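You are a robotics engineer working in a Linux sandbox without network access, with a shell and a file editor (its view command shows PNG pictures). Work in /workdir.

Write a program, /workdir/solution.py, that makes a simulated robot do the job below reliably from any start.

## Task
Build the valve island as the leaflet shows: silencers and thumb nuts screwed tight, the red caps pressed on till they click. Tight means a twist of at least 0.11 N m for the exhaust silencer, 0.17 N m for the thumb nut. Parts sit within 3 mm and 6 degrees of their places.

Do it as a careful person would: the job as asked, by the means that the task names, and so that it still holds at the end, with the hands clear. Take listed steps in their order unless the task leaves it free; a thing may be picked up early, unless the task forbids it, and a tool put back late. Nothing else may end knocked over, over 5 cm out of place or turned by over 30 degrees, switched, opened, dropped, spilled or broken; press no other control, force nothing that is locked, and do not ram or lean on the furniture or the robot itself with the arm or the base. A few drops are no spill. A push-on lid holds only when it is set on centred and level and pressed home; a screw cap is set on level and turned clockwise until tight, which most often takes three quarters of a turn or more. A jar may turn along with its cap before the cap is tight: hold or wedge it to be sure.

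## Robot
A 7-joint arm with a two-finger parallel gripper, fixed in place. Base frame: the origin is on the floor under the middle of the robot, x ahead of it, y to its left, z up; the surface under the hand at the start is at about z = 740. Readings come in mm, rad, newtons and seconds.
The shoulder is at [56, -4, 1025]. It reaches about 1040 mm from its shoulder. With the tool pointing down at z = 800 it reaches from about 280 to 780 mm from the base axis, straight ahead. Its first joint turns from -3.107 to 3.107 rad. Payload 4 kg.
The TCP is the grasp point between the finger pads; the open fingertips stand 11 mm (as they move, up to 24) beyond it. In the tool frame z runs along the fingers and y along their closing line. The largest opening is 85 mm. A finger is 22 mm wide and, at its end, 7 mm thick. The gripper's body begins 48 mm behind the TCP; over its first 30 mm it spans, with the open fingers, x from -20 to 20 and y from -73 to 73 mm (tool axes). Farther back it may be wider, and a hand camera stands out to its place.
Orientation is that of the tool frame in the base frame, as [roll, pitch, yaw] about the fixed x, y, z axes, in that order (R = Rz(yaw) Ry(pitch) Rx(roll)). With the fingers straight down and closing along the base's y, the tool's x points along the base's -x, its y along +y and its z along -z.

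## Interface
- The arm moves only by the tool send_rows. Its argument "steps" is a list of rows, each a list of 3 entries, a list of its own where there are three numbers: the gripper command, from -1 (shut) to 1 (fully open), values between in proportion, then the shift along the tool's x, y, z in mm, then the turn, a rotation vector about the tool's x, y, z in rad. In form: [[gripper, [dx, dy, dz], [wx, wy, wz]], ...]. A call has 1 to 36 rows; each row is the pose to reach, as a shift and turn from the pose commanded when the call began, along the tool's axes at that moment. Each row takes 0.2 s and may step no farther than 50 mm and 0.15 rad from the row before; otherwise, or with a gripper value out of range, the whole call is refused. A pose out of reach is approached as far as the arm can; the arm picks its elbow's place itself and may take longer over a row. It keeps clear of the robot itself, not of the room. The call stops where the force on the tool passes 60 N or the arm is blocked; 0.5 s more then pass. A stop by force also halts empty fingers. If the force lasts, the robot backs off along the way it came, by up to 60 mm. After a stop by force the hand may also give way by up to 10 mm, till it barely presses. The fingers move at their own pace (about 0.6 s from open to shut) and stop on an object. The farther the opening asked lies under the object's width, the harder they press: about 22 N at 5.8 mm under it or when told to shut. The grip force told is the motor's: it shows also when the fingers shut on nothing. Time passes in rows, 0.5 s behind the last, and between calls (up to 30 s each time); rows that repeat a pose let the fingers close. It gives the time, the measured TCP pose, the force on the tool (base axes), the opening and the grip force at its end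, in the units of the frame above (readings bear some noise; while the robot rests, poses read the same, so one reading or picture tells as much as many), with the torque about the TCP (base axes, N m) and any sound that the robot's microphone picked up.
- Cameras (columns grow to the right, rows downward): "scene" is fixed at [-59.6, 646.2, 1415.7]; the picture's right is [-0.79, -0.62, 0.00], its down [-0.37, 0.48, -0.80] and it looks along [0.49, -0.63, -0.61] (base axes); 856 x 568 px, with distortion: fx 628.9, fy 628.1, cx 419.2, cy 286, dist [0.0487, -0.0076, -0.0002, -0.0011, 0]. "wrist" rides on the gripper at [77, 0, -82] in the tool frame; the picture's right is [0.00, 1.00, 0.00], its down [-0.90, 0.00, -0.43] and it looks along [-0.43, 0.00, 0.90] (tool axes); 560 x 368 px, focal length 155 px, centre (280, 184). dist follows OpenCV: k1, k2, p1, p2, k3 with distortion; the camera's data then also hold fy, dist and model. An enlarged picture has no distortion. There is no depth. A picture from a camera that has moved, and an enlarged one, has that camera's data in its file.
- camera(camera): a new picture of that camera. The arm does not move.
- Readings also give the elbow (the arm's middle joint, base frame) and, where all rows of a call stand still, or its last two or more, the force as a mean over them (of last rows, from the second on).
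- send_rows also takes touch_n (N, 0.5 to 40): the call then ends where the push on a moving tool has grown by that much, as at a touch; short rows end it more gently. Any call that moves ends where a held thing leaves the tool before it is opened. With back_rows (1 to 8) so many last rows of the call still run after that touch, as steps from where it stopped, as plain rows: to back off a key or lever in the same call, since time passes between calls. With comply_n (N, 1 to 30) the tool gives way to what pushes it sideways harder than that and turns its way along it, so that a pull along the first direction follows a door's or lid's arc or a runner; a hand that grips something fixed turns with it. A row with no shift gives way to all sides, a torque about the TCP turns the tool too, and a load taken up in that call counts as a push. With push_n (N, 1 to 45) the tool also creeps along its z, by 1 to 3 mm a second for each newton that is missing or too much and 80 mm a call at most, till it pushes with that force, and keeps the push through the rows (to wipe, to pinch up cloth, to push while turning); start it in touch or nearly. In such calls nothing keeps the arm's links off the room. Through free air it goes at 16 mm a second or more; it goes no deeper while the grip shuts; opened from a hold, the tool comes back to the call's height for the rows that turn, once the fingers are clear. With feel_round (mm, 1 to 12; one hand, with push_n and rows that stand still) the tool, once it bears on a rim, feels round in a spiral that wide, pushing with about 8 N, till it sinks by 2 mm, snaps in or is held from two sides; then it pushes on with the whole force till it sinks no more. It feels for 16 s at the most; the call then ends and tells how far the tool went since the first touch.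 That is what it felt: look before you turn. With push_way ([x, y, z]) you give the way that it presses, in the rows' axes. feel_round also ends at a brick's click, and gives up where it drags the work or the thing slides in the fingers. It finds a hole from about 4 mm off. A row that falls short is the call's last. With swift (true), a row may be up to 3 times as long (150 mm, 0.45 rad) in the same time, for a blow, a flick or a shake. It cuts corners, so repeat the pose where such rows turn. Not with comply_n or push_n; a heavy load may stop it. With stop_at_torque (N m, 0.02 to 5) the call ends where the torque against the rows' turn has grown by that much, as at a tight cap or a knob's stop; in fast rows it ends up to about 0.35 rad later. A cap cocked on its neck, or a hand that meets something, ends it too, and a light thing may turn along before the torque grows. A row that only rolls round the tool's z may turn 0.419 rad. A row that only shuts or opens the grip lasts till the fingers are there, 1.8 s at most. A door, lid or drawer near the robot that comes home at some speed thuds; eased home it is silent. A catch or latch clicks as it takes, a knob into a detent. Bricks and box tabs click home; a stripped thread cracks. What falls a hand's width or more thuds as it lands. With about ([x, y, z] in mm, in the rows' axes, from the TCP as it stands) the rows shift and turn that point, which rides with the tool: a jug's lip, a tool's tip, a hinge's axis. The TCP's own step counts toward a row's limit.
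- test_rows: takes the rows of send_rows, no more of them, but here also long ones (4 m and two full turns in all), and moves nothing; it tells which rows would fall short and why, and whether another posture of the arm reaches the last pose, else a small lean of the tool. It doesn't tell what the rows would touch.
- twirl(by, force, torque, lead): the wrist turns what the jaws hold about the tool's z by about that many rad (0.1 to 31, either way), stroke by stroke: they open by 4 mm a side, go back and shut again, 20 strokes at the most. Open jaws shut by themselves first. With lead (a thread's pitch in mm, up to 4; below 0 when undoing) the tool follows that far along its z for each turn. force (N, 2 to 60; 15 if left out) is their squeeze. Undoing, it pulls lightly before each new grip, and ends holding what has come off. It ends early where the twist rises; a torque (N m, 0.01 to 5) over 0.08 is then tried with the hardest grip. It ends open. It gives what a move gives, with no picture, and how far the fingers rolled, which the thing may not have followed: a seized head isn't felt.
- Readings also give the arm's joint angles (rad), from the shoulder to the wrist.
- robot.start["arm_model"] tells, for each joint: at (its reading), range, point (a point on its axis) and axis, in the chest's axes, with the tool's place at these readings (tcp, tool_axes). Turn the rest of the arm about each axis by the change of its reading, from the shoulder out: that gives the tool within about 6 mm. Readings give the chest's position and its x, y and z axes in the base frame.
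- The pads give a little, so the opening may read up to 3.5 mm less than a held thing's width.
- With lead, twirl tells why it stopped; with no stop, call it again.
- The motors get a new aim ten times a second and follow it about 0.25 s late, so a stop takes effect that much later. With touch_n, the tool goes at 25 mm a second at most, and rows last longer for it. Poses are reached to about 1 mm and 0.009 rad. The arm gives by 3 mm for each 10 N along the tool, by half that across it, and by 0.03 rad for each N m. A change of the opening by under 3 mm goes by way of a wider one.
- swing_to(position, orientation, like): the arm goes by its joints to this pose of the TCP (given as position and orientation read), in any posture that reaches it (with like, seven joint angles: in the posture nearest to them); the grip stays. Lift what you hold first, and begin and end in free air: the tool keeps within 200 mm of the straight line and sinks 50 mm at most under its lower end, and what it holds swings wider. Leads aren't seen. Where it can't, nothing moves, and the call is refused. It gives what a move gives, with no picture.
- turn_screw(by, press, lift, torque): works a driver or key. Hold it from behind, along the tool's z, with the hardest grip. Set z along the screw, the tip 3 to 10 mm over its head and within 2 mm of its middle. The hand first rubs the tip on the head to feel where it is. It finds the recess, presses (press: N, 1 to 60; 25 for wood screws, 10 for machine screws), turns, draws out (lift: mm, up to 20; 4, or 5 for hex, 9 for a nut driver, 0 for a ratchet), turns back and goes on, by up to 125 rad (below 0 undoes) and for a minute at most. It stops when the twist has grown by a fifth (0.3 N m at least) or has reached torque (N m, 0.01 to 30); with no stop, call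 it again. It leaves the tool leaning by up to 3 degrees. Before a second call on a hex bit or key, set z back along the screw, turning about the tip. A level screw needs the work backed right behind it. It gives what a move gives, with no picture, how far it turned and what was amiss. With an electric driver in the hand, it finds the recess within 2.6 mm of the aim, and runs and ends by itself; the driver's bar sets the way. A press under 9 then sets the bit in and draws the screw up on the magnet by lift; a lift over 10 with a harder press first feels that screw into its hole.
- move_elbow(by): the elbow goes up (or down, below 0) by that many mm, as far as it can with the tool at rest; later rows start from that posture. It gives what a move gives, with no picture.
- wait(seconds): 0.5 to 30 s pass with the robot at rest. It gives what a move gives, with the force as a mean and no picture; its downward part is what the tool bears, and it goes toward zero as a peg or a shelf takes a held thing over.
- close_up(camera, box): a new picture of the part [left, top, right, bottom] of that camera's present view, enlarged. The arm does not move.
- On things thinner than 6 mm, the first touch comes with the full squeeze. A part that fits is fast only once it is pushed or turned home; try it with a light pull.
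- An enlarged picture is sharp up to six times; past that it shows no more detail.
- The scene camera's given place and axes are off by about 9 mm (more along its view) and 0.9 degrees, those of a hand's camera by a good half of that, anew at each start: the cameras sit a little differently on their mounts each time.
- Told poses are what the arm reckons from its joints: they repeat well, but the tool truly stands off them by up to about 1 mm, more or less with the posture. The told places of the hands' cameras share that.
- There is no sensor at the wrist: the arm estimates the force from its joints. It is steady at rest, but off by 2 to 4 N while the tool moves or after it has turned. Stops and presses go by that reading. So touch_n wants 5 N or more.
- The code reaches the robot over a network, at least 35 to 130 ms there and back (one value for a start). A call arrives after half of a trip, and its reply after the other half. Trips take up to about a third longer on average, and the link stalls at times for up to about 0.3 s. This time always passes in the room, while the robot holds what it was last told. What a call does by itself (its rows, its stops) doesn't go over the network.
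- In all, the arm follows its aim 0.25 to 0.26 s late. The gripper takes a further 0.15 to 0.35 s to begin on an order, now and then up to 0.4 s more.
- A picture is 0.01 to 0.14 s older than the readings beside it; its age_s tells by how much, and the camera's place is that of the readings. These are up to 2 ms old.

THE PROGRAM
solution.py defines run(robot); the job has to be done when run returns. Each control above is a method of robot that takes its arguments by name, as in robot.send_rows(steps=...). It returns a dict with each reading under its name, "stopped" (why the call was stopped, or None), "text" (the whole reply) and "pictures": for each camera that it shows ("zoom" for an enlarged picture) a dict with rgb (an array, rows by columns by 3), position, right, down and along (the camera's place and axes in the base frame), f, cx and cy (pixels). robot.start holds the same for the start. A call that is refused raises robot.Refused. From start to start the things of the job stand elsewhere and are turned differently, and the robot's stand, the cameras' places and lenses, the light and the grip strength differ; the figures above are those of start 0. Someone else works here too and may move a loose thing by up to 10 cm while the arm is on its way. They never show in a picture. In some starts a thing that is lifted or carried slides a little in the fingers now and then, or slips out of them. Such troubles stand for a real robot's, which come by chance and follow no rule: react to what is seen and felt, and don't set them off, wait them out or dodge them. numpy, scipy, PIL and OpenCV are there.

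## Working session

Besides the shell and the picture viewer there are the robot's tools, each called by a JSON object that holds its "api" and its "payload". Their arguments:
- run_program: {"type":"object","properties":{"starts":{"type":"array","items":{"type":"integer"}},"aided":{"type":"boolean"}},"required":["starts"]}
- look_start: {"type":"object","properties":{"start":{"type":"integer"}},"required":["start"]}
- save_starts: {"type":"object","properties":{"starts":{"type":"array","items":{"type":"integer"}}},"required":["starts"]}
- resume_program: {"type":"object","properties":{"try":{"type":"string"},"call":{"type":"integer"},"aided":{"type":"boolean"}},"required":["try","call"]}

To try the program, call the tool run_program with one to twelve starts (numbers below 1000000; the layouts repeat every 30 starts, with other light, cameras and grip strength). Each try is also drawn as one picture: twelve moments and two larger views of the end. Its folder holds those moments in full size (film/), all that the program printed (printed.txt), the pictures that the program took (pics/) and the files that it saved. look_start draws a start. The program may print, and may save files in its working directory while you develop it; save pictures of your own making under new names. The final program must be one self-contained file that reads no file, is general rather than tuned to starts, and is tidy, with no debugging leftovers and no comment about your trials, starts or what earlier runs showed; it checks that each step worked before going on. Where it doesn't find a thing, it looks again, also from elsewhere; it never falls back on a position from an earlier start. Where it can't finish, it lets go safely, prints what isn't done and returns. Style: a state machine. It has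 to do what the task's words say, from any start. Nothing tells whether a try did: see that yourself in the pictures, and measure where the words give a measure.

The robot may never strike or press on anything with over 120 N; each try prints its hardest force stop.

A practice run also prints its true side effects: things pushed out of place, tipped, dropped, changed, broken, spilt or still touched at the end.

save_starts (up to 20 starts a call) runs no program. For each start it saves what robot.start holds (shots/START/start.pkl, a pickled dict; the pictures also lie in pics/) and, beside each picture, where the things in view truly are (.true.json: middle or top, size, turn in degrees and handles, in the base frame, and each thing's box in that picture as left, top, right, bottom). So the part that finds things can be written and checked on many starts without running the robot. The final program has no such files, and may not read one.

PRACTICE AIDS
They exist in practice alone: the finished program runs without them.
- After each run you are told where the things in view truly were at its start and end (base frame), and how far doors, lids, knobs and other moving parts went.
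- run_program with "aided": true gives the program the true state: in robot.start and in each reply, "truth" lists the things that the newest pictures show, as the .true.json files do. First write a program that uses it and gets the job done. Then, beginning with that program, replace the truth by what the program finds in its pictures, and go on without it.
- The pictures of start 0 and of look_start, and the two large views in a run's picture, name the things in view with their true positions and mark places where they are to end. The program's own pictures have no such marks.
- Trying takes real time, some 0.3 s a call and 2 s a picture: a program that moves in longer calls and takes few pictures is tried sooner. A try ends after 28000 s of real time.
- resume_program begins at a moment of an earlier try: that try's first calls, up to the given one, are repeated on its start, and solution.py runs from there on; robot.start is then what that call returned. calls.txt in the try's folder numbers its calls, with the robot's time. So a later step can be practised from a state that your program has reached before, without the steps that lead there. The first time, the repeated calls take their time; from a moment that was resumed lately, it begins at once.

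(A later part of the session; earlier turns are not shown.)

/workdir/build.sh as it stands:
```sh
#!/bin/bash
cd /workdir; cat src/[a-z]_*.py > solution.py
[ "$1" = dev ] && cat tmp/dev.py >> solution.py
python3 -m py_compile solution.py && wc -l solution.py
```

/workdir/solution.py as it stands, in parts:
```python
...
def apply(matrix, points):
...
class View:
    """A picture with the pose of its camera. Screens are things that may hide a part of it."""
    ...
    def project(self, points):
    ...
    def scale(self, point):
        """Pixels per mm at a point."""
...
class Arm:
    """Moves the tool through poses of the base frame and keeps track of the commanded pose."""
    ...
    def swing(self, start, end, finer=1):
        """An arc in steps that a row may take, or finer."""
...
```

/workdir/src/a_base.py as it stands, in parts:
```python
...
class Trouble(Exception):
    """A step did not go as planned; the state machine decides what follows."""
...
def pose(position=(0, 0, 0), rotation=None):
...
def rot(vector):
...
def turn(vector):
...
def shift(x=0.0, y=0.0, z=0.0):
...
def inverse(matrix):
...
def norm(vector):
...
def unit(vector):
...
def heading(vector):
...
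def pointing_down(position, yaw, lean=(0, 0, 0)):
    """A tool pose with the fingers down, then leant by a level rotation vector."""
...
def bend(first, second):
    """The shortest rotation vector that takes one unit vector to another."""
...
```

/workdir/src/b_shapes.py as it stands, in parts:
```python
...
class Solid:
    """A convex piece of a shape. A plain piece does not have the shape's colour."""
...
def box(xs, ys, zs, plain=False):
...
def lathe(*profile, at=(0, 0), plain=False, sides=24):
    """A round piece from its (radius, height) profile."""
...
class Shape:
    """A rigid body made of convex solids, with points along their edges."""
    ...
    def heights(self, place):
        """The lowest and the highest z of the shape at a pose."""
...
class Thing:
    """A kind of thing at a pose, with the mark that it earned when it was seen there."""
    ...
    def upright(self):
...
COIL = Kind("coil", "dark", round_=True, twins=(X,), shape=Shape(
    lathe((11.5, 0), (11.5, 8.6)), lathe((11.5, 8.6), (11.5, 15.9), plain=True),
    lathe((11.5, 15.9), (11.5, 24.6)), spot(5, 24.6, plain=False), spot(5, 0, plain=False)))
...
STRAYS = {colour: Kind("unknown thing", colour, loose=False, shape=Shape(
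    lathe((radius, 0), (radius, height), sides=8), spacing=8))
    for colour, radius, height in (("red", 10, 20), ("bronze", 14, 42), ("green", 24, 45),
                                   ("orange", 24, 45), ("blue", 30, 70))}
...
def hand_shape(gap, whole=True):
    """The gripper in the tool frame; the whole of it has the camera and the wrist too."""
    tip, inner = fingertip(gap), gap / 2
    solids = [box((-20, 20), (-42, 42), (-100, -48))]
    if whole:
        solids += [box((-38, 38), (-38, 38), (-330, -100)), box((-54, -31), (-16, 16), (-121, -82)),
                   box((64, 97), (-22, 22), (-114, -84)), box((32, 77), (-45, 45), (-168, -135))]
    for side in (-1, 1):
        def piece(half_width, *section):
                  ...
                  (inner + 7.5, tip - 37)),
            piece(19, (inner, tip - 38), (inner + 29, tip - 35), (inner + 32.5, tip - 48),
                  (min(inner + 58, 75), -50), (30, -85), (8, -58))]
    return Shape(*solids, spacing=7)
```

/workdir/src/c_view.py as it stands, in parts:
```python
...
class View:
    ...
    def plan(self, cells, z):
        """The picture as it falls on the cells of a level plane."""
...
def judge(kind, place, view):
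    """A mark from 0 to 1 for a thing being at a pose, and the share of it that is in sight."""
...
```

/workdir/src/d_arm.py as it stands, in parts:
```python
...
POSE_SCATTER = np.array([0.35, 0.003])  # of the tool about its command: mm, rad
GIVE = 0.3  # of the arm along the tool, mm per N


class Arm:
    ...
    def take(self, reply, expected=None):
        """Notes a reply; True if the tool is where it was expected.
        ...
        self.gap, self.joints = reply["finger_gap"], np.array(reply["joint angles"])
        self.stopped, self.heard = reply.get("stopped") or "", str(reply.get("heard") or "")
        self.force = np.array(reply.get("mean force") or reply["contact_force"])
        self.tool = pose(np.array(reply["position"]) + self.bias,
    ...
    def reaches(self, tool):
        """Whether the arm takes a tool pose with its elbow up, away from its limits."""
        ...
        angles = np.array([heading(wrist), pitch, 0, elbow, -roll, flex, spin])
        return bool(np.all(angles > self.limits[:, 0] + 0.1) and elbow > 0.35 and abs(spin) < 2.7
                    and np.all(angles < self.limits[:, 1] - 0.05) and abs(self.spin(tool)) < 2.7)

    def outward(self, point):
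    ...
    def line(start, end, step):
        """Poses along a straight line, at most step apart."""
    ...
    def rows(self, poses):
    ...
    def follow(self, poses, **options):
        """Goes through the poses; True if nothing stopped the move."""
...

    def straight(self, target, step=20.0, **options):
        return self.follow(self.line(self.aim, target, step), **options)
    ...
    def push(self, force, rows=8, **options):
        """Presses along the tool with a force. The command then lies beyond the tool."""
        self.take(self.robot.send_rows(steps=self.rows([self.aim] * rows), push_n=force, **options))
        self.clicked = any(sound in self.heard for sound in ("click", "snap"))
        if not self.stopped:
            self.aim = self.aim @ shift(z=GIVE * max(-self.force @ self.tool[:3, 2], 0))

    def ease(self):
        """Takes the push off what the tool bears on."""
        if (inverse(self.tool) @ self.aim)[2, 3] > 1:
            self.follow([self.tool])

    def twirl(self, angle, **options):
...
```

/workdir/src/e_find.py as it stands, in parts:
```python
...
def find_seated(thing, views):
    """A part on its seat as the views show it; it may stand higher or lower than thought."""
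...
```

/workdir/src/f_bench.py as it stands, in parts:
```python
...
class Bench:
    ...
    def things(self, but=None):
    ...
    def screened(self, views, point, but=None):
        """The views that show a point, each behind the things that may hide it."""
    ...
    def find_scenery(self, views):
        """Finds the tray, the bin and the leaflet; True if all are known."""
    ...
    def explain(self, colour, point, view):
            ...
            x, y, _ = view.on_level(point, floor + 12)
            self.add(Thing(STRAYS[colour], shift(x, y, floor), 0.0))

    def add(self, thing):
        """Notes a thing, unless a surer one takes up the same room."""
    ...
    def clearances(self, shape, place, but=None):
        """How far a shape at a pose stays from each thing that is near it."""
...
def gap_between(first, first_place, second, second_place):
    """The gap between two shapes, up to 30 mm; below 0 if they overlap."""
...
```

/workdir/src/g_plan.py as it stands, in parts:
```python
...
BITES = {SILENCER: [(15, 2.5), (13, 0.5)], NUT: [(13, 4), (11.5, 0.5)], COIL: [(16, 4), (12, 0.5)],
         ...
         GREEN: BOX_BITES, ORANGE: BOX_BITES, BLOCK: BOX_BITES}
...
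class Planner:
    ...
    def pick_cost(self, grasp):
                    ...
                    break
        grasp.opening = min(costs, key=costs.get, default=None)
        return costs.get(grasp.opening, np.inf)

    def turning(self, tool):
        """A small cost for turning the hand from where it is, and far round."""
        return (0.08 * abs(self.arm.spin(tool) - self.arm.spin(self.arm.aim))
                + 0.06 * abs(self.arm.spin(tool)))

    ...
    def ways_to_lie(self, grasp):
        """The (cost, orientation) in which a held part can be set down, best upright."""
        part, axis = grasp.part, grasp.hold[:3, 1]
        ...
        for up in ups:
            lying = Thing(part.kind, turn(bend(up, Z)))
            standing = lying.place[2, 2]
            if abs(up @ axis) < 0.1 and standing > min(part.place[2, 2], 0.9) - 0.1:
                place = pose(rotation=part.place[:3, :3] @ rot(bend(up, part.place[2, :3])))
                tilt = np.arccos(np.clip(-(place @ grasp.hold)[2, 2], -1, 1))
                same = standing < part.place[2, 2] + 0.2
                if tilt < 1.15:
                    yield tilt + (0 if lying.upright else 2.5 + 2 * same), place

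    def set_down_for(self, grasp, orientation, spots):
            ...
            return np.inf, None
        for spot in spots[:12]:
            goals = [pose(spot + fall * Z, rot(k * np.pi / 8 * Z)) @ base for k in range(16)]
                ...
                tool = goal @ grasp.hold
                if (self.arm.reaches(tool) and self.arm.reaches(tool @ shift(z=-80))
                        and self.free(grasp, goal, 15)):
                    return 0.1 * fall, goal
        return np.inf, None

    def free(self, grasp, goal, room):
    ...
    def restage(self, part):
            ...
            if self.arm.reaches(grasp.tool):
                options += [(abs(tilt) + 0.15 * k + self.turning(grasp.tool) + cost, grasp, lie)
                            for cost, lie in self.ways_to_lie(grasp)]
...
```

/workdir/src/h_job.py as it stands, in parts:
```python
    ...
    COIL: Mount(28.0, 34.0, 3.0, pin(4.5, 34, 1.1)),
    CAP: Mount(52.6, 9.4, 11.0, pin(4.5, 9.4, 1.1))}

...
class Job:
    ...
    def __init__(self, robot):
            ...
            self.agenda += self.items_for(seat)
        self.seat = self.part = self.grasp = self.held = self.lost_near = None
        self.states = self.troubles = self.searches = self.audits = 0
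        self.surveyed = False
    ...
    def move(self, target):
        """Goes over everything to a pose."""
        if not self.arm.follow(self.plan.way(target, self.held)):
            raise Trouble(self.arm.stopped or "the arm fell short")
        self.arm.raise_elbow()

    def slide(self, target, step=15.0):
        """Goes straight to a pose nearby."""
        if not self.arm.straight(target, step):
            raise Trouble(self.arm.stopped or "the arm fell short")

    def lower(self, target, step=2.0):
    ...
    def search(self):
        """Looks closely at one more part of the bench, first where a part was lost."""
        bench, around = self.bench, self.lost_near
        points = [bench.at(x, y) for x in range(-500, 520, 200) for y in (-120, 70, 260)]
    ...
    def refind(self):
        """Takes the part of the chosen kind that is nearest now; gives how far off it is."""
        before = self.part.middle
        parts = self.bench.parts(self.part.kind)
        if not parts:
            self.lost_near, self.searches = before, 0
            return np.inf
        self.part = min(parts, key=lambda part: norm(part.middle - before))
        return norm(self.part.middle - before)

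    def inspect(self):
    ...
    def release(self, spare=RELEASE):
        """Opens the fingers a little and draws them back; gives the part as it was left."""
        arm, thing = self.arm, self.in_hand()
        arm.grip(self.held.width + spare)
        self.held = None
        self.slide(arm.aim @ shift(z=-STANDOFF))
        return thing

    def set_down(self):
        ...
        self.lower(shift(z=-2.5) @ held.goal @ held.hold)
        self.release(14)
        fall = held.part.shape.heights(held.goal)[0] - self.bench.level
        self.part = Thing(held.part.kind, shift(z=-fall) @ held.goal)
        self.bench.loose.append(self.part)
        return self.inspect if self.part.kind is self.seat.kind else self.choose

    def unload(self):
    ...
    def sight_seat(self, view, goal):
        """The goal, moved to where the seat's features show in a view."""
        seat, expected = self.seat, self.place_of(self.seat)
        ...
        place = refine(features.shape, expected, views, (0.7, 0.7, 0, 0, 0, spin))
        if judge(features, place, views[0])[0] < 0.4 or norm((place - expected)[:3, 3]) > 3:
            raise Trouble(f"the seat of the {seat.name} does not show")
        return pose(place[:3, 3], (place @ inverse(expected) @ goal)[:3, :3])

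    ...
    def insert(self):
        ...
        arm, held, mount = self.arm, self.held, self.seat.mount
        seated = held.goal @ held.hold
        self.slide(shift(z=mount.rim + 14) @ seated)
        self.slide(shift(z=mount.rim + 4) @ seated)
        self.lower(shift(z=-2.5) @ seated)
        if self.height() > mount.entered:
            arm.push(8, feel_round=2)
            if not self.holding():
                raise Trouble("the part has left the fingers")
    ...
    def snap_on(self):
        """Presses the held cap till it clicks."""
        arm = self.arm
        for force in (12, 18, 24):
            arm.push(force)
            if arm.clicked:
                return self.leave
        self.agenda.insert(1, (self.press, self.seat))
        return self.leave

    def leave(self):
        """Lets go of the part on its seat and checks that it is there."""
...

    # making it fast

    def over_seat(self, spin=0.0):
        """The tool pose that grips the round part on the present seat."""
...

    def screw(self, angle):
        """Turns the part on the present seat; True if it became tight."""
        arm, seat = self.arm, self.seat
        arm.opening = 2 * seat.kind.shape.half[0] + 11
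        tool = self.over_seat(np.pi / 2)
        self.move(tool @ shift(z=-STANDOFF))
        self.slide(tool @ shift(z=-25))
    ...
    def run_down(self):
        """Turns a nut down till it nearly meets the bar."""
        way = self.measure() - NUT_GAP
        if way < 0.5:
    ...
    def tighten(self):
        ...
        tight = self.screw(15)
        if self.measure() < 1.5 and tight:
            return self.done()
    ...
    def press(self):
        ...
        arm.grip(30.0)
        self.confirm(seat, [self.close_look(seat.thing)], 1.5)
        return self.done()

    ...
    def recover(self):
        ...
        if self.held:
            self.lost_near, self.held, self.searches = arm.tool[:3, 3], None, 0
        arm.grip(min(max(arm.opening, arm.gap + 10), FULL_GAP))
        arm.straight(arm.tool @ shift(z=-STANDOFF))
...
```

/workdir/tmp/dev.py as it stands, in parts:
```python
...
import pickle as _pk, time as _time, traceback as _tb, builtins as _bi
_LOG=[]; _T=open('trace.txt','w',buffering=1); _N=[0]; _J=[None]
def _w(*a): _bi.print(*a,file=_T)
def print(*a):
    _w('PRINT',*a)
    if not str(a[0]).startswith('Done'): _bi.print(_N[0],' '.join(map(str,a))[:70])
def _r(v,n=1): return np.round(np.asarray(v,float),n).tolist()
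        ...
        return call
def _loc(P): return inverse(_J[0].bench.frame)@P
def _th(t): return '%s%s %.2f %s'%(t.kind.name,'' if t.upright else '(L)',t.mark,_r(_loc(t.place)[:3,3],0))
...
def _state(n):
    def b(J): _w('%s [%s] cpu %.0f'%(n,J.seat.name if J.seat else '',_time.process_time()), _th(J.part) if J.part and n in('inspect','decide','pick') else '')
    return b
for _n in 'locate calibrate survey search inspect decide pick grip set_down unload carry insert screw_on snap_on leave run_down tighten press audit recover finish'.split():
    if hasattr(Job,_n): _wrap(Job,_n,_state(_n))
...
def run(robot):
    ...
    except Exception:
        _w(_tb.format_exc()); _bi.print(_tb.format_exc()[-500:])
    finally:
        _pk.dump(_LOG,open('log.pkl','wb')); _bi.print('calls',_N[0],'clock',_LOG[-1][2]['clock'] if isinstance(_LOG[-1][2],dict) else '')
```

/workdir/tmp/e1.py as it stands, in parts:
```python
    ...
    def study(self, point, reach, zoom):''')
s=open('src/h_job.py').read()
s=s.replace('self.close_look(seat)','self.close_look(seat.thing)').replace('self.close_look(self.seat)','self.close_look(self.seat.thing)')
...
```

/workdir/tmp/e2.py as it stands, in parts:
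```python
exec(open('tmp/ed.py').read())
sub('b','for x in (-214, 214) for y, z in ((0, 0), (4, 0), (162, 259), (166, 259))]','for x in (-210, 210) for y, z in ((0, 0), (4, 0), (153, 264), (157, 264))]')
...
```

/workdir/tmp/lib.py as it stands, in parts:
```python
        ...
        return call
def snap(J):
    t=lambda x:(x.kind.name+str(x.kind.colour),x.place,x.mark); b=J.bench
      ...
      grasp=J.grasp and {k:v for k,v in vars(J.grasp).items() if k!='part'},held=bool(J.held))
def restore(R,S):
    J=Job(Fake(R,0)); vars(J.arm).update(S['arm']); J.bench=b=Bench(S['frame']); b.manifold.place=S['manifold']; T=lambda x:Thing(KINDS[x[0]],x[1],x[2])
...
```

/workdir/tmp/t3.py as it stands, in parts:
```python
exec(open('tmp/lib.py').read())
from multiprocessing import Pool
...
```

```bash
cd /workdir; cat > tmp/e3.py <<'EOF'
exec(open('tmp/ed.py').read())
# hand: round wrist
sub('b','''        solids += [box((-38, 38), (-38, 38), (-330, -100)), box((-54, -31), (-16, 16), (-121, -82)),
                   box((64, 97), (-22, 22), (-114, -84)), box((32, 77), (-45, 45), (-168, -135))]''',
'''        solids += [lathe((39, -330), (39, -100), sides=10), box((-54, -31), (-16, 16), (-121, -82)),
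                   box((64, 97), (-22, 22), (-114, -84)), box((32, 77), (-45, 45), (-168, -135))]''')
# arm
sub('d','''GIVE = 0.3  # of the arm along the tool, mm per N
''','''GIVE = 0.6  # of the arm and its servos along the tool, mm per N
''')
sub('d','''        self.stopped, self.heard = reply.get("stopped") or "", str(reply.get("heard") or "")
''','''        self.stopped = reply.get("stopped") or ""
        self.clicked |= any(sound in str(reply.get("heard")) for sound in ("click", "snap"))
''')
sub('d','''    def straight(self, target, step=20.0, **options):''','''    def go(self, poses):
        """Goes through the poses, and makes up for a small miss at the end."""
        if self.follow(poses):
            return
        near = norm(self.tool[:3, 3] - poses[-1][:3, 3]) < 15 and norm(self.force) < 10
        if self.stopped or not near or not self.straight(poses[-1]):
            raise Trouble(self.stopped or "the arm fell short")

    def straight(self, target, step=20.0, **options):''')
sub('d','''        """Presses along the tool with a force. The command then lies beyond the tool."""
        self.take(self.robot.send_rows(steps=self.rows([self.aim] * rows), push_n=force, **options))
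        self.clicked = any(sound in self.heard for sound in ("click", "snap"))
        if not self.stopped:
            self.aim = self.aim @ shift(z=GIVE * max(-self.force @ self.tool[:3, 2], 0))

    def ease(self):
        """Takes the push off what the tool bears on."""
        if (inverse(self.tool) @ self.aim)[2, 3] > 1:
            self.follow([self.tool])
''','''        """Presses along the tool with a force."""
        self.take(self.robot.send_rows(steps=self.rows([self.aim] * rows), push_n=force, **options))

    def ease(self):
        """Takes most of the push off what the tool bears on."""
        bearing = -self.force @ self.tool[:3, 2]
        if bearing > 6:
            self.follow([self.aim @ shift(z=-GIVE * (bearing - 3))])
''')
sub('d','''        return bool(np.all(angles > self.limits[:, 0] + 0.1) and elbow > 0.35 and abs(spin) < 2.7
                    and np.all(angles < self.limits[:, 1] - 0.05) and abs(self.spin(tool)) < 2.7)''',
'''        return bool(np.all(angles > self.limits[:, 0] + 0.1) and elbow > 0.35 and abs(spin) < 2.7
                    and np.all(angles < self.limits[:, 1] - 0.05) and abs(self.spin(tool)) < 2.7
                    and (norm(wrist[:2]) > 270 or wrist[2] > 0))''')
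# planner
sub('g','''        """The (cost, orientation) in which a held part can be set down, best upright."""''','''        """The (cost, orientation) in which a held part can be set down, best upright."""''')
sub('g','''            lying = Thing(part.kind, turn(bend(up, Z)))
            standing = lying.place[2, 2]
            if abs(up @ axis) < 0.1 and standing > min(part.place[2, 2], 0.9) - 0.1:
                place = pose(rotation=part.place[:3, :3] @ rot(bend(up, part.place[2, :3])))
                tilt = np.arccos(np.clip(-(place @ grasp.hold)[2, 2], -1, 1))
                same = standing < part.place[2, 2] + 0.2
                if tilt < 1.15:
                    yield tilt + (0 if lying.upright else 2.5 + 2 * same), place
''','''            standing = Thing(part.kind, turn(bend(up, Z))).place[2, 2]
            place = pose(rotation=part.place[:3, :3] @ rot(bend(up, part.place[2, :3])))
            tilt = np.arccos(np.clip(-(place @ grasp.hold)[2, 2], -1, 1))
            if abs(up @ axis) < 0.1 and tilt < 1.15:
                yield tilt ** 2 + (0 if standing > 0.95 else 6 - 3 * standing), place
''')
sub('g','''                if (self.arm.reaches(tool) and self.arm.reaches(tool @ shift(z=-80))
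                        and self.free(grasp, goal, 15)):
                    return 0.1 * fall, goal
        return np.inf, None
''','''                if (self.handy(goal) and self.arm.reaches(tool)
                        and self.arm.reaches(tool @ shift(z=-80)) and self.free(grasp, goal, 15)):
                    return 0.1 * fall, goal
        return np.inf, None

    def handy(self, place):
        """Whether the hand can lean over the top end of a lying part, to stand it up."""
        if abs(place[2, 2]) > 0.9:
            return True
        top = heading(place[:, 2])
        return all(self.arm.reaches(pointing_down(place[:3, 3] + 15 * Z, top + np.pi * half,
                                                  rot(top * Z) @ Y)) for half in (0, 1))
''')
sub('g','options += [(abs(tilt) + 0.15 * k','options += [(tilt ** 2 + 0.3 * abs(tilt) + 0.15 * k')
sub('f','''            self.add(Thing(STRAYS[colour], shift(x, y, floor), 0.0))''','''            if self.clearances(STRAYS[colour].shape, shift(x, y, floor + 10)).min() > 0:
                self.add(Thing(STRAYS[colour], shift(x, y, floor), 0.0))''')
# job
sub('h','''        if not self.arm.follow(self.plan.way(target, self.held)):
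            raise Trouble(self.arm.stopped or "the arm fell short")
''','''        self.arm.go(self.plan.way(target, self.held))
''')
sub('h','''        if not self.arm.straight(target, step):
            raise Trouble(self.arm.stopped or "the arm fell short")
''','''        self.arm.go(self.arm.line(self.arm.aim, target, step))
''')
sub('h','Mount(52.6, 9.4, 11.0,','Mount(52.6, 9.4, 3.0,')
sub('h','''        self.seat = self.part = self.grasp = self.held = self.lost_near = None
''','''        self.seat = self.part = self.grasp = self.held = None
        self.last_seen = {}  # where a part of a kind went missing
''')
sub('h','bench, around = self.bench, self.lost_near','bench, around = self.bench, self.last_seen.get(self.seat.kind)')
sub('h','''        before = self.part.middle
        parts = self.bench.parts(self.part.kind)
        if not parts:
            self.lost_near, self.searches = before, 0
            return np.inf
        self.part = min(parts, key=lambda part: norm(part.middle - before))
        return norm(self.part.middle - before)
''','''        kind, before = self.part.kind, self.part.middle
        parts = self.bench.parts(kind)
        self.part = min(parts, key=lambda part: norm(part.middle - before), default=self.part)
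        off = norm(self.part.middle - before) if parts else np.inf
        if off > 40:
            self.last_seen[kind] = before
        return off
''')
sub('h','''        """Opens the fingers a little and draws them back; gives the part as it was left."""
        arm, thing = self.arm, self.in_hand()
        arm.grip(self.held.width + spare)
        self.held = None
        self.slide(arm.aim @ shift(z=-STANDOFF))
        return thing
''','''        """Opens the fingers a little and draws them back."""
        arm, width, self.held = self.arm, self.held.width, None
        arm.ease()
        arm.grip(width + spare)
        self.slide(arm.aim @ shift(z=-STANDOFF))
''')
sub('h','''        self.release(14)
        fall = held.part.shape.heights(held.goal)[0] - self.bench.level
        self.part = Thing(held.part.kind, shift(z=-fall) @ held.goal)
        self.bench.loose.append(self.part)
''','''        fall = held.part.shape.heights(held.goal)[0] - self.bench.level
        self.part = Thing(held.part.kind, shift(z=-fall) @ held.goal)
        self.bench.loose.append(self.part)
        self.release(14)
''')
sub('h','''        if judge(features, place, views[0])[0] < 0.4 or norm((place - expected)[:3, 3]) > 3:
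            raise Trouble(f"the seat of the {seat.name} does not show")
''','''        if judge(features, place, views[0])[0] < 0.4 or norm((place - expected)[:3, 3]) > 3:
            place = expected
''')
sub('h','''        """The goal, moved to where the seat's features show in a view."""''','''        """The goal, moved to where the seat's features show in a view, if they do."""''')
sub('h','''        seated = held.goal @ held.hold
        self.slide(shift(z=mount.rim + 14) @ seated)
        self.slide(shift(z=mount.rim + 4) @ seated)
        self.lower(shift(z=-2.5) @ seated)
        if self.height() > mount.entered:
            arm.push(8, feel_round=2)
''','''        seated, arm.clicked = held.goal @ held.hold, False
        self.slide(shift(z=mount.rim + HOVER - 5) @ seated)
        self.lower(shift(z=mount.rim + 4) @ seated, 5.0)
        if self.height() > mount.rim + 7:
            raise Trouble(f"something is in the way of the {self.seat.name}")
        self.lower(shift(z=-2.5) @ seated)
        if self.height() > mount.entered:
            arm.push(8, feel_round=2)
''')
sub('h','''        """Presses the held cap till it clicks."""
        arm = self.arm
        for force in (12, 18, 24):
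            arm.push(force)
            if arm.clicked:
                return self.leave
        self.agenda.insert(1, (self.press, self.seat))
        return self.leave
''','''        """Presses the held cap home; if it has not clicked, it is pressed again later."""
        self.arm.push(10)
        if not self.arm.clicked:
            self.agenda.insert(1, (self.press, self.seat))
        return self.leave
''')
s=open('src/h_job.py').read()
a=s.index('    def leave(self):'); b=s.index('    # making it fast')
s=s[:a]+'''    def presume(self, height):
        """Takes the part to be on its seat, and puts a check of that on the agenda."""
        seat = self.seat
        seat.thing = Thing(seat.kind, shift(z=height) @ self.place_of(seat))
        self.bench.fitted.append(seat.thing)
        self.agenda[0] = (self.check, seat)

    def leave(self):
        """Lets go of the part on its seat."""
        self.presume(max(self.height(), 0))
        self.release()
        return self.check

    def check(self):
        """Sees that the part is on its seat: from where the hand is, or else from two sides."""
        highest = self.seat.mount.entered + 1
        if self.seen_seated([self.close_look(self.seat.thing)], highest) is None:
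            self.measure(highest)
        return self.done()

    def seen_seated(self, views, highest):
        """The height of the part on the present seat, or None if the views do not show it there."""
        thing = self.seat.thing
        views = self.bench.screened(views, thing.middle, but=thing)
        if views:
            seen = find_seated(thing, views)
            off = (inverse(self.place_of(self.seat)) @ seen.place)[:3, 3]
            if (seen.mark > 0.5 and norm(off[:2]) < 2.5 and seen.place[2, 2] > 0.997
                    and -2.5 < off[2] < highest):
                thing.place = seen.place
                return off[2]
        return None

    def measure(self, highest):
        """The height of the part on the present seat, seen from two opposite sides."""
        seat, views = self.seat, []
        point = seat.thing.middle
        for spin in sorted((-np.pi / 2, np.pi / 2), key=lambda spin: abs(spin - self.arm.joints[6])):
            yaw = heading(self.arm.outward(point)) + spin
            self.move(self.plan.sight(point + rot(yaw * Z) @ (77, 0, 160), point, yaw))
            views.append(self.close_look(seat.thing))
        height = self.seen_seated(views, highest)
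        if height is None:
            self.bench.fitted.remove(seat.thing)
            seat.thing, self.last_seen[seat.kind] = None, point
            self.agenda = self.items_for(seat) + [item for item in self.agenda if item[1] is not seat]
            raise Trouble(f"the {seat.name} is not in its place")
        return height

'''+s[b:]
a=s.index('    def over_seat(self'); b=s.index('    def screw(self, angle)')
s=s[:a]+s[b:]
s=s.replace('''        arm.opening = 2 * seat.kind.shape.half[0] + 11
        tool = self.over_seat(np.pi / 2)
''','''        grasp, point = Grasp(seat.thing, Y, -Z, BITES[seat.kind][0]), seat.thing.place[:3, 3]
        tool = pointing_down(point + grasp.hold[2, 3] * Z, heading(arm.outward(point)) + np.pi / 2)
        arm.opening = grasp.width + 11
''')
s=s.replace('way = self.measure() - NUT_GAP','way = self.measure(self.seat.mount.rim) - NUT_GAP').replace('if self.measure() < 1.5 and tight','if self.measure(self.seat.mount.rim) < 1.5 and tight')
s=s.replace('''        self.confirm(seat, [self.close_look(seat.thing)], 1.5)
''','''        self.measure(1.5)
''')
s=s.replace('''            self.lost_near, self.held, self.searches = arm.tool[:3, 3], None, 0
''','''            point = self.last_seen[self.held.part.kind] = arm.tool[:3, 3]
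            if self.held.final and norm((point - self.held.goal[:3, 3])[:2]) < 15:
                self.presume(0.0)
            self.held, self.searches = None, 0
''')
open('src/h_job.py','w').write(s)
s=open('tmp/dev.py').read()
s=s.replace("snap_on leave run_down","snap_on leave check run_down")
s=s.replace("    def b(J): _w(","    def b(J):\n        if J.bench: _S[_N[0]]=_pk.loads(_pk.dumps(snap(J)))\n        _w(")
l=open('tmp/lib.py').read()
s=s.replace("def _loc(P)","_S={}\n"+l[l.index('def snap(J)'):l.index('def restore')]+"def _loc(P)")
s=s.replace("_pk.dump(_LOG,open('log.pkl','wb')); _bi.print('calls',_N[0],'clock',_LOG[-1][2]['clock'] if isinstance(_LOG[-1][2],dict) else '')","_pk.dump(_LOG,open('log.pkl','wb')); _pk.dump(_S,open('snaps.pkl','wb'))")
s=s.replace("_bi.print(_tb.format_exc()[-500:])","_bi.print('CRASH',_tb.format_exc()[-120:])")
s=s.replace("if not str(a[0]).startswith('Done'): _bi.print(","_P[0]+=not str(a[0]).startswith('Done')\n    if not str(a[0]).startswith('Done') and (_P[0]<5 or 'Not' in a[0]): _bi.print(").replace("_J=[None]","_J=[None]; _P=[0]")
open('tmp/dev.py','w').write(s)
EOF
python3 tmp/e3.py; ./build.sh dev; cat > tmp/t4.py <<'EOF'
exec(open('tmp/lib.py').read())
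R,J=at('012_start6',390); b=J.bench
P=[n for n in R.pics() if R.calls[n][0]=='camera'][1:7]; b.scenery=[]; b.find_scenery([R.view(n) for n in P])
part=J.part; out=[]
for a,tilt in product(np.radians(np.arange(0,360,5)),np.radians(np.arange(-64,65,4))):
    axis=rot(a*Z)@X
    g=Grasp(part,axis,rot(tilt*axis)@-Z,BITES[COIL][0])
    if J.arm.reaches(g.tool):
        out.append((b.clearances(hand_shape(30),g.tool,but=part).min(),np.degrees(tilt),np.degrees(heading(loc(J,g.tool)[:,0])),*loc(J,g.tool)[:3,2],J.arm.reaches(g.tool@shift(z=-60))))
out.sort(key=lambda o:-o[0])
print(np.array(out[:10]))
t=time.time(); g=J.plan.restage(part); print(g and loc(J,g.tool)[:3,2],time.time()-t)
for nm,n in(('012_start0',98),('012_start3',48)):
    R,J=at(nm,n)
    for k in range(2):
        t=time.time(); g=J.plan.restage(J.part); print(nm,g and (loc(J,g.tool)[:3,2],loc(J,g.goal)[:3,2:].T,loc(J,g.goal@g.hold)[:3,2],g.opening,g.hold[:3,1]),time.time()-t)
        J.part.place=g.goal
EOF
python3 tmp/t4.py
```

```text
1999 solution.py
[[ -0.68  64.    75.14   0.23   0.87  -0.44   1.  ]
 [ -1.26   8.   105.14  -0.04   0.13  -0.99   1.  ]
 [ -1.34   8.   120.14  -0.07   0.12  -0.99   1.  ]
 [ -1.38  12.   100.14  -0.04   0.2   -0.98   1.  ]
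 [ -1.98  12.   105.14  -0.05   0.2   -0.98   1.  ]
 [ -2.48   8.   125.14  -0.08   0.11  -0.99   1.  ]
 [ -2.5    8.   100.14  -0.02   0.14  -0.99   1.  ]
 [ -2.52   8.   115.14  -0.06   0.13  -0.99   1.  ]
 [ -2.71  16.   105.14  -0.07   0.27  -0.96   1.  ]
 [ -2.95  60.    75.14   0.22   0.84  -0.5    1.  ]]
None 0.8570799827575684
012_start0 (array([-0.03, -0.12, -0.99]), array([[ -0.97,  -0.15,  -0.19],
       [  0.36, 128.11, -16.35]]), array([-0.12, -0.02, -0.99]), np.float64(35.073069381807954), array([ 0.13, -0.99, -0.  ])) 0.09598231315612793
012_start0 (array([ 0.7 ,  0.11, -0.71]), array([[  0.,  -0.,   1.],
       [-20., 125., -31.]]), array([ 0.81, -0.2 , -0.56]), np.float64(35.073069381807954), array([-0.13,  0.99,  0.  ])) 0.1170952320098877
012_start3 (array([-0.41,  0.08, -0.91]), array([[  0.96,  -0.19,  -0.19],
       [ 79.8 ,  94.02, -16.35]]), array([ 0.41, -0.08, -0.91]), np.float64(35.073069381807954), array([-0.13,  0.99,  0.  ])) 0.2851700782775879
012_start3 (array([-0., -0., -1.]), array([[ -0.96,  -0.19,  -0.19],
       [120.21,  94.02, -16.35]]), array([ 0.,  0., -1.]), np.float64(35.073069381807954), array([ 0.13, -0.99, -0.  ])) 0.3962233066558838
```

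```bash
cd /workdir; python3 - <<'EOF'
exec(open('tmp/lib.py').read())
R,J=at('012_start3',48); pl=J.plan; part=J.part; part.place=pl.restage(part).goal; spots=pl.free_spots(part)
for axis,tilt,(k,bite) in product(closing_axes(part),TILTS,enumerate(BITES[part.kind])):
    down=-part.place[2,:3]; approach=rot(tilt*axis)@unit(down-axis*(down@axis))
    if abs(axis[2])>.9 or abs(tilt)<.5 or k==0: continue
    g=Grasp(part,axis,approach,bite)
    for cost,lie in list(pl.ways_to_lie(g))[:1]:
        if lie[2,2]>.9: print(axis,'%.0f'%np.degrees(tilt),k,J.arm.reaches(g.tool),'pick %.1f'%pl.pick_cost(g),J.bench.clearances(hand_shape(30),g.tool,part),'low %.1f'%(hand_shape(22).heights(g.tool)[0]-J.bench.level),'lie %.2f'%cost,pl.set_down_for(g,lie,spots)[0])
print([(t.kind.name,loc(J,t.place)[:2,3].round()) for t in J.bench.things() if norm(t.middle-part.middle)<250])
R,J=at('012_start6',390); b=J.bench
P=[n for n in R.pics() if R.calls[n][0]=='camera'][1:7]; b.scenery=[]; b.find_scenery([R.view(n) for n in P]); part=J.part
for a,tilt in product(np.radians(np.arange(0,360,5)),np.radians([8,64])):
    axis=rot(a*Z)@X; g=Grasp(part,axis,rot(tilt*axis)@-Z,BITES[COIL][0]); h=np.degrees(heading(loc(J,g.tool)[:,0]))
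    if (abs(h-105)<1 and tilt<.2) or (abs(h-75)<1 and tilt>1):
        for t in b.scenery[1:]: print(t.kind.name,np.array([gap_between(Shape(s,spacing=4),g.tool,t.shape,t.place) for s in hand_shape(30).solids]))
EOF
ls tmp/*.png | head -30; ls runs/012_start6/film | head -20
```

```text
[-0.13  0.99  0.  ] -45 1 True pick 1.0 [ 0.84 30.    6.17 30.   24.8  29.02 30.   30.   30.  ] low 4.0 lie 0.96 inf
[-0.13  0.99  0.  ] -55 1 True pick inf [-4.33 30.   -4.93 27.2  27.04 30.   30.   30.   30.  ] low -5.7 lie 0.65 0.0
[-0.13  0.99  0.  ] -62 1 True pick inf [-9.44 30.   -3.98 13.4  23.8  30.   30.   30.   30.  ] low -23.0 lie 0.47 0.0
[ 0.13 -0.99 -0.  ] 45 1 True pick 0.9 [ 0.84 30.   30.   30.   24.8  29.02 30.   30.   30.  ] low 4.0 lie 0.96 inf
[ 0.13 -0.99 -0.  ] 55 1 True pick inf [-4.33 30.   21.19 30.   27.04 30.   30.   30.   30.  ] low 2.8 lie 0.65 0.0
[ 0.13 -0.99 -0.  ] 62 1 True pick inf [-9.44 30.    8.29 30.   23.8  30.   30.   30.   30.  ] low 2.2 lie 0.47 0.0
[('manifold', array([0., 0.])), ('blanking block', array([114., 185.])), ('coil', array([-118.,   86.])), ('orange valve', array([ 25., 136.])), ('thumb nut', array([  -7., -111.])), ('holder', array([191., -93.])), ('silencer', array([209., -32.])), ('silencer', array([80., 94.]))]
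bin [16.33 30.   30.   30.   30.   30.   24.57 -0.68 30.   30.   30.  ]
leaflet [17.84 30.   30.   30.   30.   30.   30.   30.   30.   29.38  1.93]
bin [17.54 30.   30.   17.5  30.   30.   29.87 -0.39 30.   30.   30.  ]
leaflet [-1.31  3.55 20.97 30.    1.45 30.   30.   30.   30.   30.    2.01]
tmp/a.png
tmp/b.png
tmp/c.png
tmp/d.png
00_0s.png
01_26s.png
02_69s.png
03_123s.png
04_183s.png
05_260s.png
06_335s.png
07_419s.png
08_492s.png
09_687s.png
10_847s.png
11_1078s.png
```

```bash
cd /workdir; cp solution.py tmp/solution_dev.py; cat src/[a-z]_*.py > solution.py; cat >> solution.py <<'EOF'

def run(robot):
    import pickle
    arm=Arm(robot); p=robot.start['pictures']['scene']; r,d,a,e=(np.array(p[k]) for k in('right','down','along','position'))
    out=[]
    for spin,gaps in((0,(85,60,30,0)),(np.pi/2,(30,)),(np.pi,(30,))):
        tool=pose(e+640*a+110*d,Rotation.from_matrix(np.c_[np.cross(r,d),r,d]).as_matrix())@turn(spin*Z)
        arm.follow(arm.swing(arm.aim,tool))
        for g in gaps:
            arm.grip(g); q=robot.close_up(camera='scene',box=[270,100,570,440])['pictures']['zoom']; out.append((q,arm.tool,arm.gap))
    pickle.dump(out,open('hand.pkl','wb'))
EOF
```

```text
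(no output)
```

{"api": "run_program", "payload": {"starts": [0]}}

```text
start 0: the program ran to its end; ended at 22 s after 16 calls; force stops 0; side effects: none; picture: runs/013_start0/film.png
truly, at the start (base frame, mm): green air valve middle [286.0, 63.0, 771.0], turned 58.0 degrees; solenoid coil middle [583.0, 130.0, 756.0], turned 28.0 degrees; green air valve middle [533.0, 179.0, 775.0], turned -114.0 degrees; solenoid coil middle [552.0, 409.0, 752.0], turned -54.0 degrees; orange air valve middle [412.0, 207.0, 775.0], turned 79.0 degrees; solenoid coil middle [582.0, 14.0, 752.0], turned 86.0 degrees; orange air valve middle [355.0, -7.0, 771.0], turned -43.0 degrees; solenoid coil middle [326.0, 382.0, 752.0], turned -115.0 degrees; blanking block middle [392.0, -499.0, 754.0], turned 6.0 degrees; clamp bar middle [508.0, -410.0, 760.0], turned -59.0 degrees; coil cap middle [611.0, 202.0, 750.0], turned -82.0 degrees; coil cap middle [610.0, 249.0, 750.0], turned 105.0 degrees; coil cap middle [759.0, 137.0, 746.0], turned 176.0 degrees; coil cap middle [627.0, 383.0, 746.0], turned -83.0 degrees; exhaust silencer middle [618.0, -243.0, 761.0], turned -159.0 degrees; thumb nut middle [482.0, -617.0, 749.0], turned -120.0 degrees
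truly, at the end (base frame, mm): green air valve middle [286.0, 63.0, 771.0], turned 58.0 degrees; solenoid coil middle [583.0, 130.0, 756.0], turned 28.0 degrees; green air valve middle [533.0, 179.0, 775.0], turned -114.0 degrees; solenoid coil middle [552.0, 409.0, 752.0], turned -54.0 degrees; orange air valve middle [412.0, 207.0, 775.0], turned 79.0 degrees; solenoid coil middle [582.0, 14.0, 752.0], turned 86.0 degrees; orange air valve middle [355.0, -7.0, 771.0], turned -43.0 degrees; solenoid coil middle [326.0, 382.0, 752.0], turned -115.0 degrees; blanking block middle [392.0, -499.0, 754.0], turned 6.0 degrees; clamp bar middle [508.0, -410.0, 760.0], turned -59.0 degrees; coil cap middle [611.0, 202.0, 750.0], turned -82.0 degrees; coil cap middle [610.0, 249.0, 750.0], turned 105.0 degrees; coil cap middle [759.0, 137.0, 746.0], turned 176.0 degrees; coil cap middle [627.0, 383.0, 746.0], turned -83.0 degrees; thumb nut middle [482.0, -617.0, 749.0], turned -120.0 degrees; exhaust silencer middle [350.0, -85.0, 761.0], turned 1.0 degrees
```

```bash
cd /workdir; cp tmp/solution_dev.py solution.py; cat > tmp/t5.py <<'EOF'
exec(open('tmp/lib.py').read())
out=pickle.load(open('runs/013_start0/hand.pkl','rb')); ims=[]
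import sys
off=np.array(eval(sys.argv[1])) if len(sys.argv)>1 else np.zeros(3)
for q,tool,gap in [out[k] for k in (0,2,3,4)]:
    v=View(q); v.pose=v.pose@shift(*off); im=draw(v,[(hand_shape(round(gap)),tool)],1,gamma=.55)
    c=v.project(apply(tool,(0,0,-95))).astype(int); s=v.scale(tool[:3,3]); h,w=int(135*s),int(105*s)
    im=np.pad(im,((300,300),(300,300),(0,0)))[c[1]+300-h:c[1]+300+h,c[0]+300-w:c[0]+300+w]; ims.append(cv2.resize(im,(420,540),interpolation=cv2.INTER_AREA))
print(v.rgb.shape,s); save(ims,cols=4)
EOF
python3 tmp/t5.py
```

```text
(569, 856, 3) 1.6448643808432653
```

View /workdir/tmp/a.png

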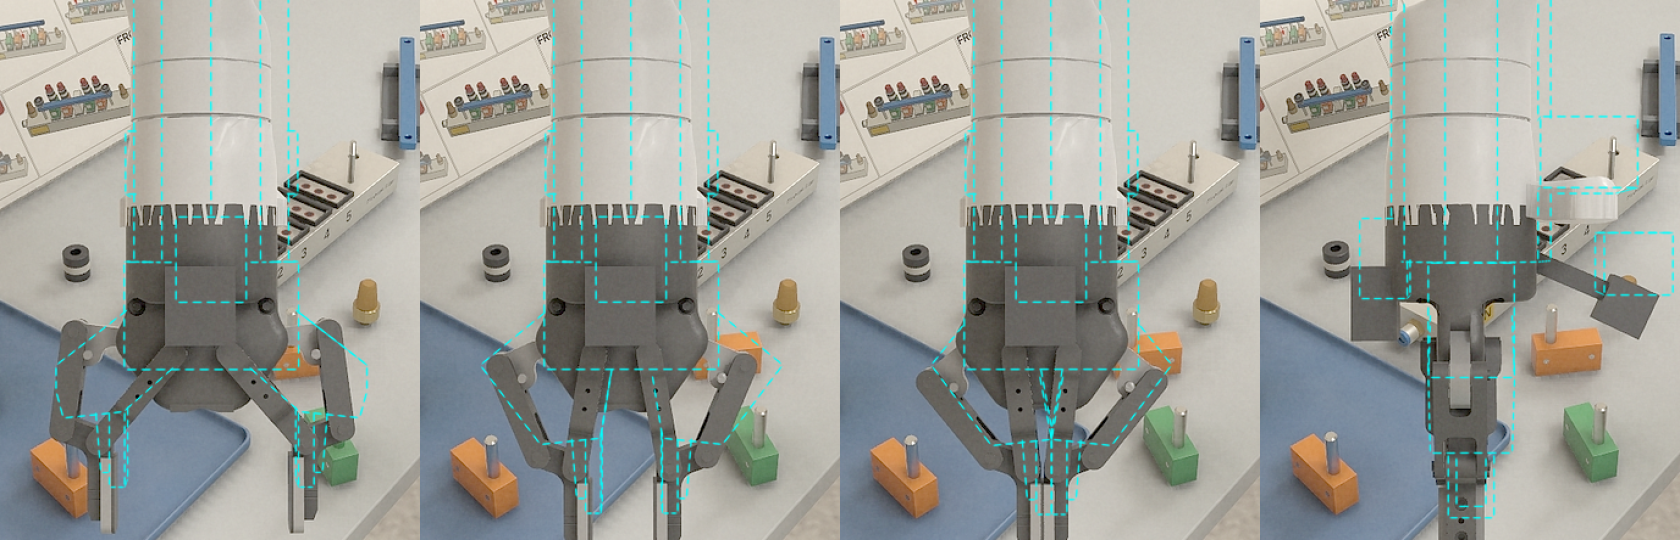

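```bash
cd /workdir; python3 tmp/t5.py "(4.5,-21,0)"
```

```text
(569, 856, 3) 1.6448643808432653
```

View /workdir/tmp/a.png

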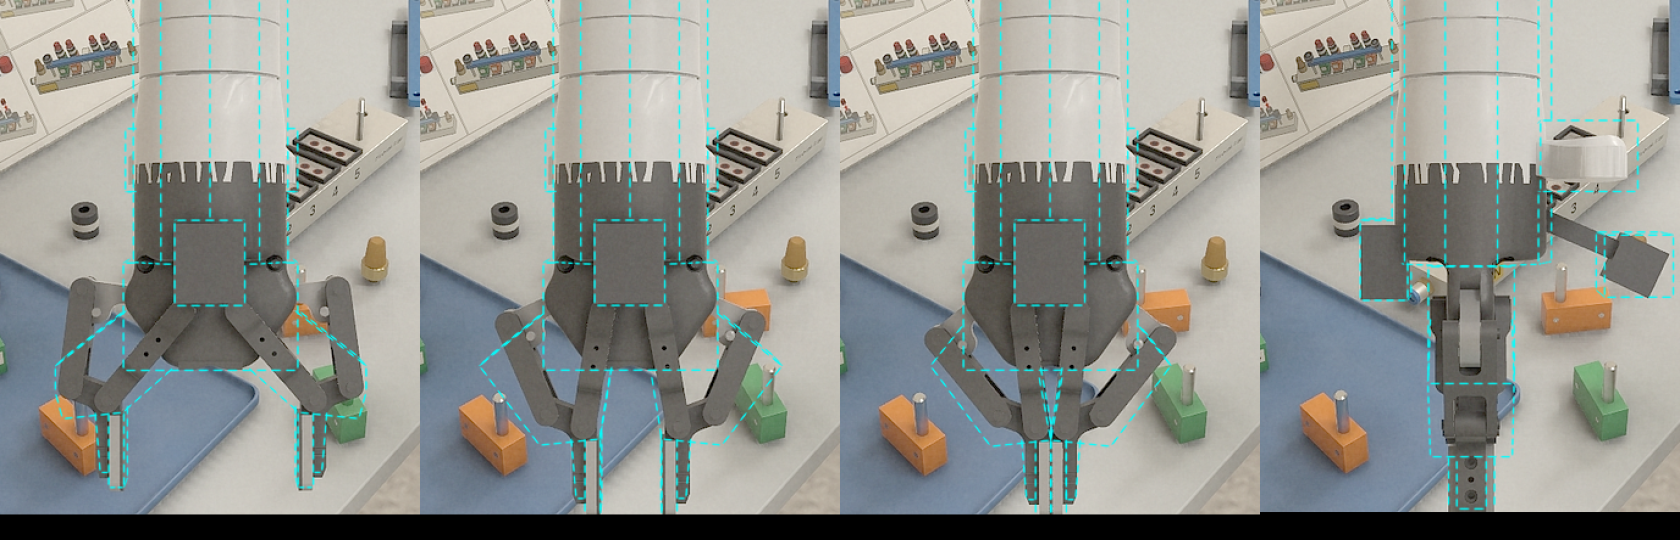

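```bash
cd /workdir; cat > tmp/e4.py <<'EOF'
exec(open('tmp/ed.py').read())
sub('b','''    solids = [box((-20, 20), (-42, 42), (-100, -48))]
''','''    knee = np.array([np.interp(gap, (0, 30, 85), way) for way in ((63, 68, 71), (-63, -69, -87))])
    solids = [Solid([(x, side * y, z) for x, side in product((-20, 20), (-1, 1))
                     for y, z in ((24, -48), (43, -72), (40, -100))])]
''')
sub('b','''            piece(19, (inner, tip - 38), (inner + 29, tip - 35), (inner + 32.5, tip - 48),
                  (min(inner + 58, 75), -50), (30, -85), (8, -58))]''','''            piece(19.5, (inner, tip - 38), (inner + 14, tip - 38), (inner + 16, tip - 48),
                  (22, -82), (6, -76)),
            piece(12.5, (inner + 10, tip - 37), (inner + 27, tip - 38), (inner + 33, tip - 47),
                  knee, knee - 7, (30, -90))]''')
sub('b','box((32, 77), (-45, 45), (-168, -135))','box((32, 73), (-45, 45), (-164, -138))')
sub('g','''    def handy(self, place):
        """Whether the hand can lean over the top end of a lying part, to stand it up."""
        if abs(place[2, 2]) > 0.9:
            return True
        top = heading(place[:, 2])
        return all(self.arm.reaches(pointing_down(place[:3, 3] + 15 * Z, top + np.pi * half,
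                                                  rot(top * Z) @ Y)) for half in (0, 1))
''','''    def handy(self, part, place):
        """Whether the hand can lean over the top end of a lying part, to stand it up."""
        if abs(place[2, 2]) > 0.9:
            return True
        top, point = heading(place[:, 2]), apply(place, part.shape.middle)
        tool = pointing_down(point + 5 * Z, top + np.pi, rot(top * Z) @ Y) @ shift(z=-20)
        return (self.arm.reaches(tool) and self.arm.reaches(tool @ shift(z=-60))
                and self.bench.clearances(hand_shape(60), tool, but=part).min() > 8)
''')
sub('g','''                if (self.handy(goal) and self.arm.reaches(tool)
                        and self.arm.reaches(tool @ shift(z=-80)) and self.free(grasp, goal, 15)):''','''                if (self.arm.reaches(tool) and self.arm.reaches(tool @ shift(z=-80))
                        and self.free(grasp, goal, 15) and self.handy(grasp.part, goal)):''')
sub('g','for spot in spots[:12]:','for spot in spots[:24]:')
EOF
python3 tmp/e4.py; python3 tmp/t4.py;  python3 tmp/t5.py "(4.5,-21,0)"
```

```text
[[   5.12   64.     80.14    0.15    0.89   -0.44    1.  ]
 [   4.93   64.     75.14    0.23    0.87   -0.44    1.  ]
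 [   4.31   60.     80.14    0.15    0.85   -0.5     1.  ]
 [   3.25   60.     75.14    0.22    0.84   -0.5     1.  ]
 [   3.23   56.     75.14    0.21    0.8    -0.56    1.  ]
 [   3.17   56.     80.14    0.14    0.82   -0.56    1.  ]
 [   2.48   52.     80.14    0.13    0.78   -0.62    1.  ]
 [   1.94  -48.   -104.86    0.19    0.72   -0.67    1.  ]
 [   1.94   48.     75.14    0.19    0.72   -0.67    1.  ]
 [   1.77  -44.   -104.86    0.18    0.67   -0.72    1.  ]]
[ 0.18  0.68 -0.71] 0.890251636505127
012_start0 (array([-0.03, -0.12, -0.99]), array([[  0.95,  -0.23,  -0.19],
       [-40.  , 129.92, -16.35]]), array([ 0.12, -0.03, -0.99]), np.float64(35.073069381807954), array([ 0.13, -0.99, -0.  ])) 0.29592251777648926
012_start0 (array([-0.8 ,  0.2 , -0.57]), array([[  0.,  -0.,   1.],
       [-20., 125., -31.]]), array([ 0.58, -0.43, -0.69]), np.float64(35.073069381807954), array([ 0.13, -0.99, -0.  ])) 0.10456657409667969
012_start3 (array([-0.25,  0.05, -0.97]), array([[  -0.54,    0.82,   -0.19],
       [ 321.44, -107.13,  -16.35]]), array([-0.14,  0.22, -0.97]), np.float64(35.073069381807954), array([-0.13,  0.99,  0.  ])) 1.1160862445831299
012_start3 (array([ 0.46, -0.68, -0.57]), array([[ -0.,   0.,   1.],
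       [310., -90., -31.]]), array([-0.6 ,  0.4 , -0.69]), np.float64(35.073069381807954), array([ 0.13, -0.99, -0.  ])) 0.13634729385375977
(569, 856, 3) 1.6448643808432653
```

View /workdir/tmp/a.png

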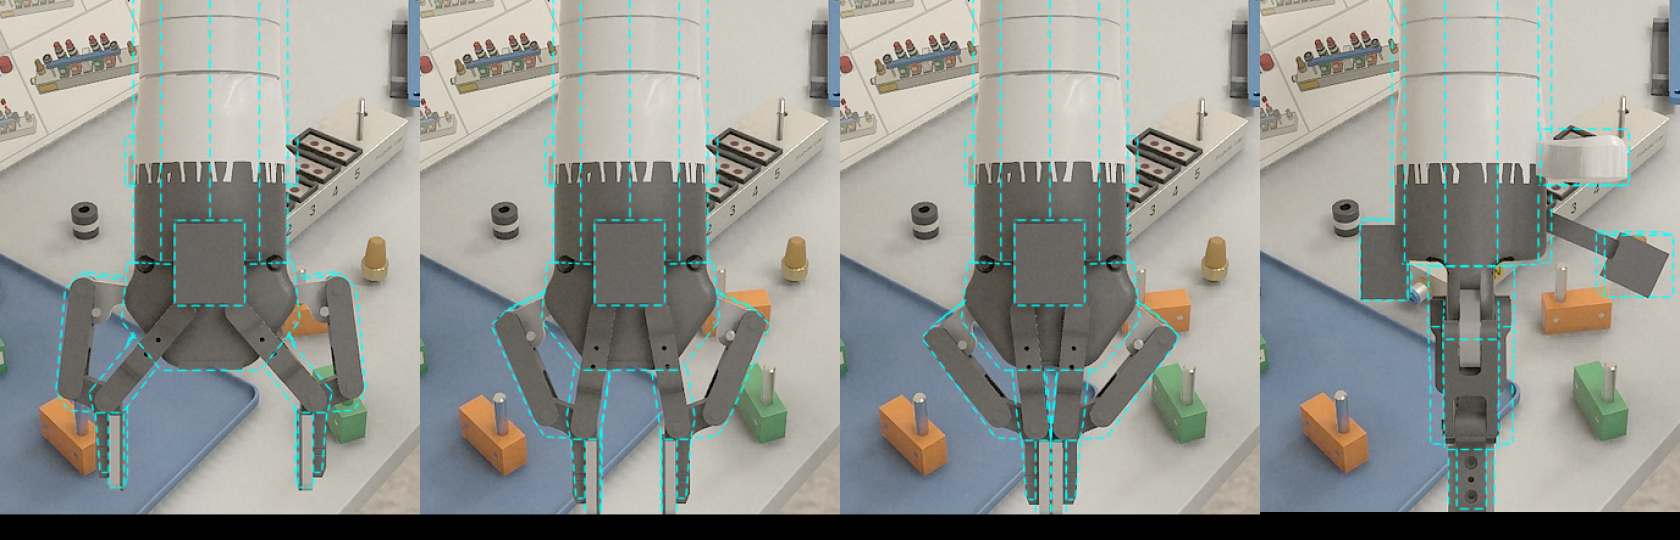

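```bash
cd /workdir; cat > tmp/e5.py <<'EOF'
exec(open('tmp/ed.py').read())
sub('g','''        grasp.opening = min(costs, key=costs.get, default=None)
        return costs.get(grasp.opening, np.inf)
''','''        grasp.opening = min(costs, key=costs.get, default=None)
        cost = costs.get(grasp.opening, np.inf)
        for back in (25, 50):
            if cost < np.inf:
                cost += 0.2 * self.crowding(tool @ shift(z=-back), (grasp.opening,), part)
        return cost
''')
EOF
python3 tmp/e5.py; python3 tmp/t4.py | tail -9 | cut -c1-120; ./build.sh dev
```

```text
[ 0.18  0.68 -0.71] 0.8843550682067871
012_start0 (array([-0.03, -0.12, -0.99]), array([[  0.95,  -0.23,  -0.19],
       [-40.  , 129.92, -16.35]]), array([ 0.12, -0.03, -0.99]), np.float64(35.073069381807954), array([ 0.13, -0.99, -0
012_start0 (array([-0.8 ,  0.2 , -0.57]), array([[  0.,  -0.,   1.],
       [-20., 125., -31.]]), array([ 0.58, -0.43, -0.69]), np.float64(35.073069381807954), array([ 0.13, -0.99, -0.  ]))
012_start3 (array([-0.25,  0.05, -0.97]), array([[  -0.54,    0.82,   -0.19],
       [ 321.44, -107.13,  -16.35]]), array([-0.14,  0.22, -0.97]), np.float64(35.073069381807954), array([-0.13,  0.99,
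012_start3 (array([ 0.46, -0.68, -0.57]), array([[ -0.,   0.,   1.],
       [310., -90., -31.]]), array([-0.6 ,  0.4 , -0.69]), np.float64(35.073069381807954), array([ 0.13, -0.99, -0.  ]))
2008 solution.py
```

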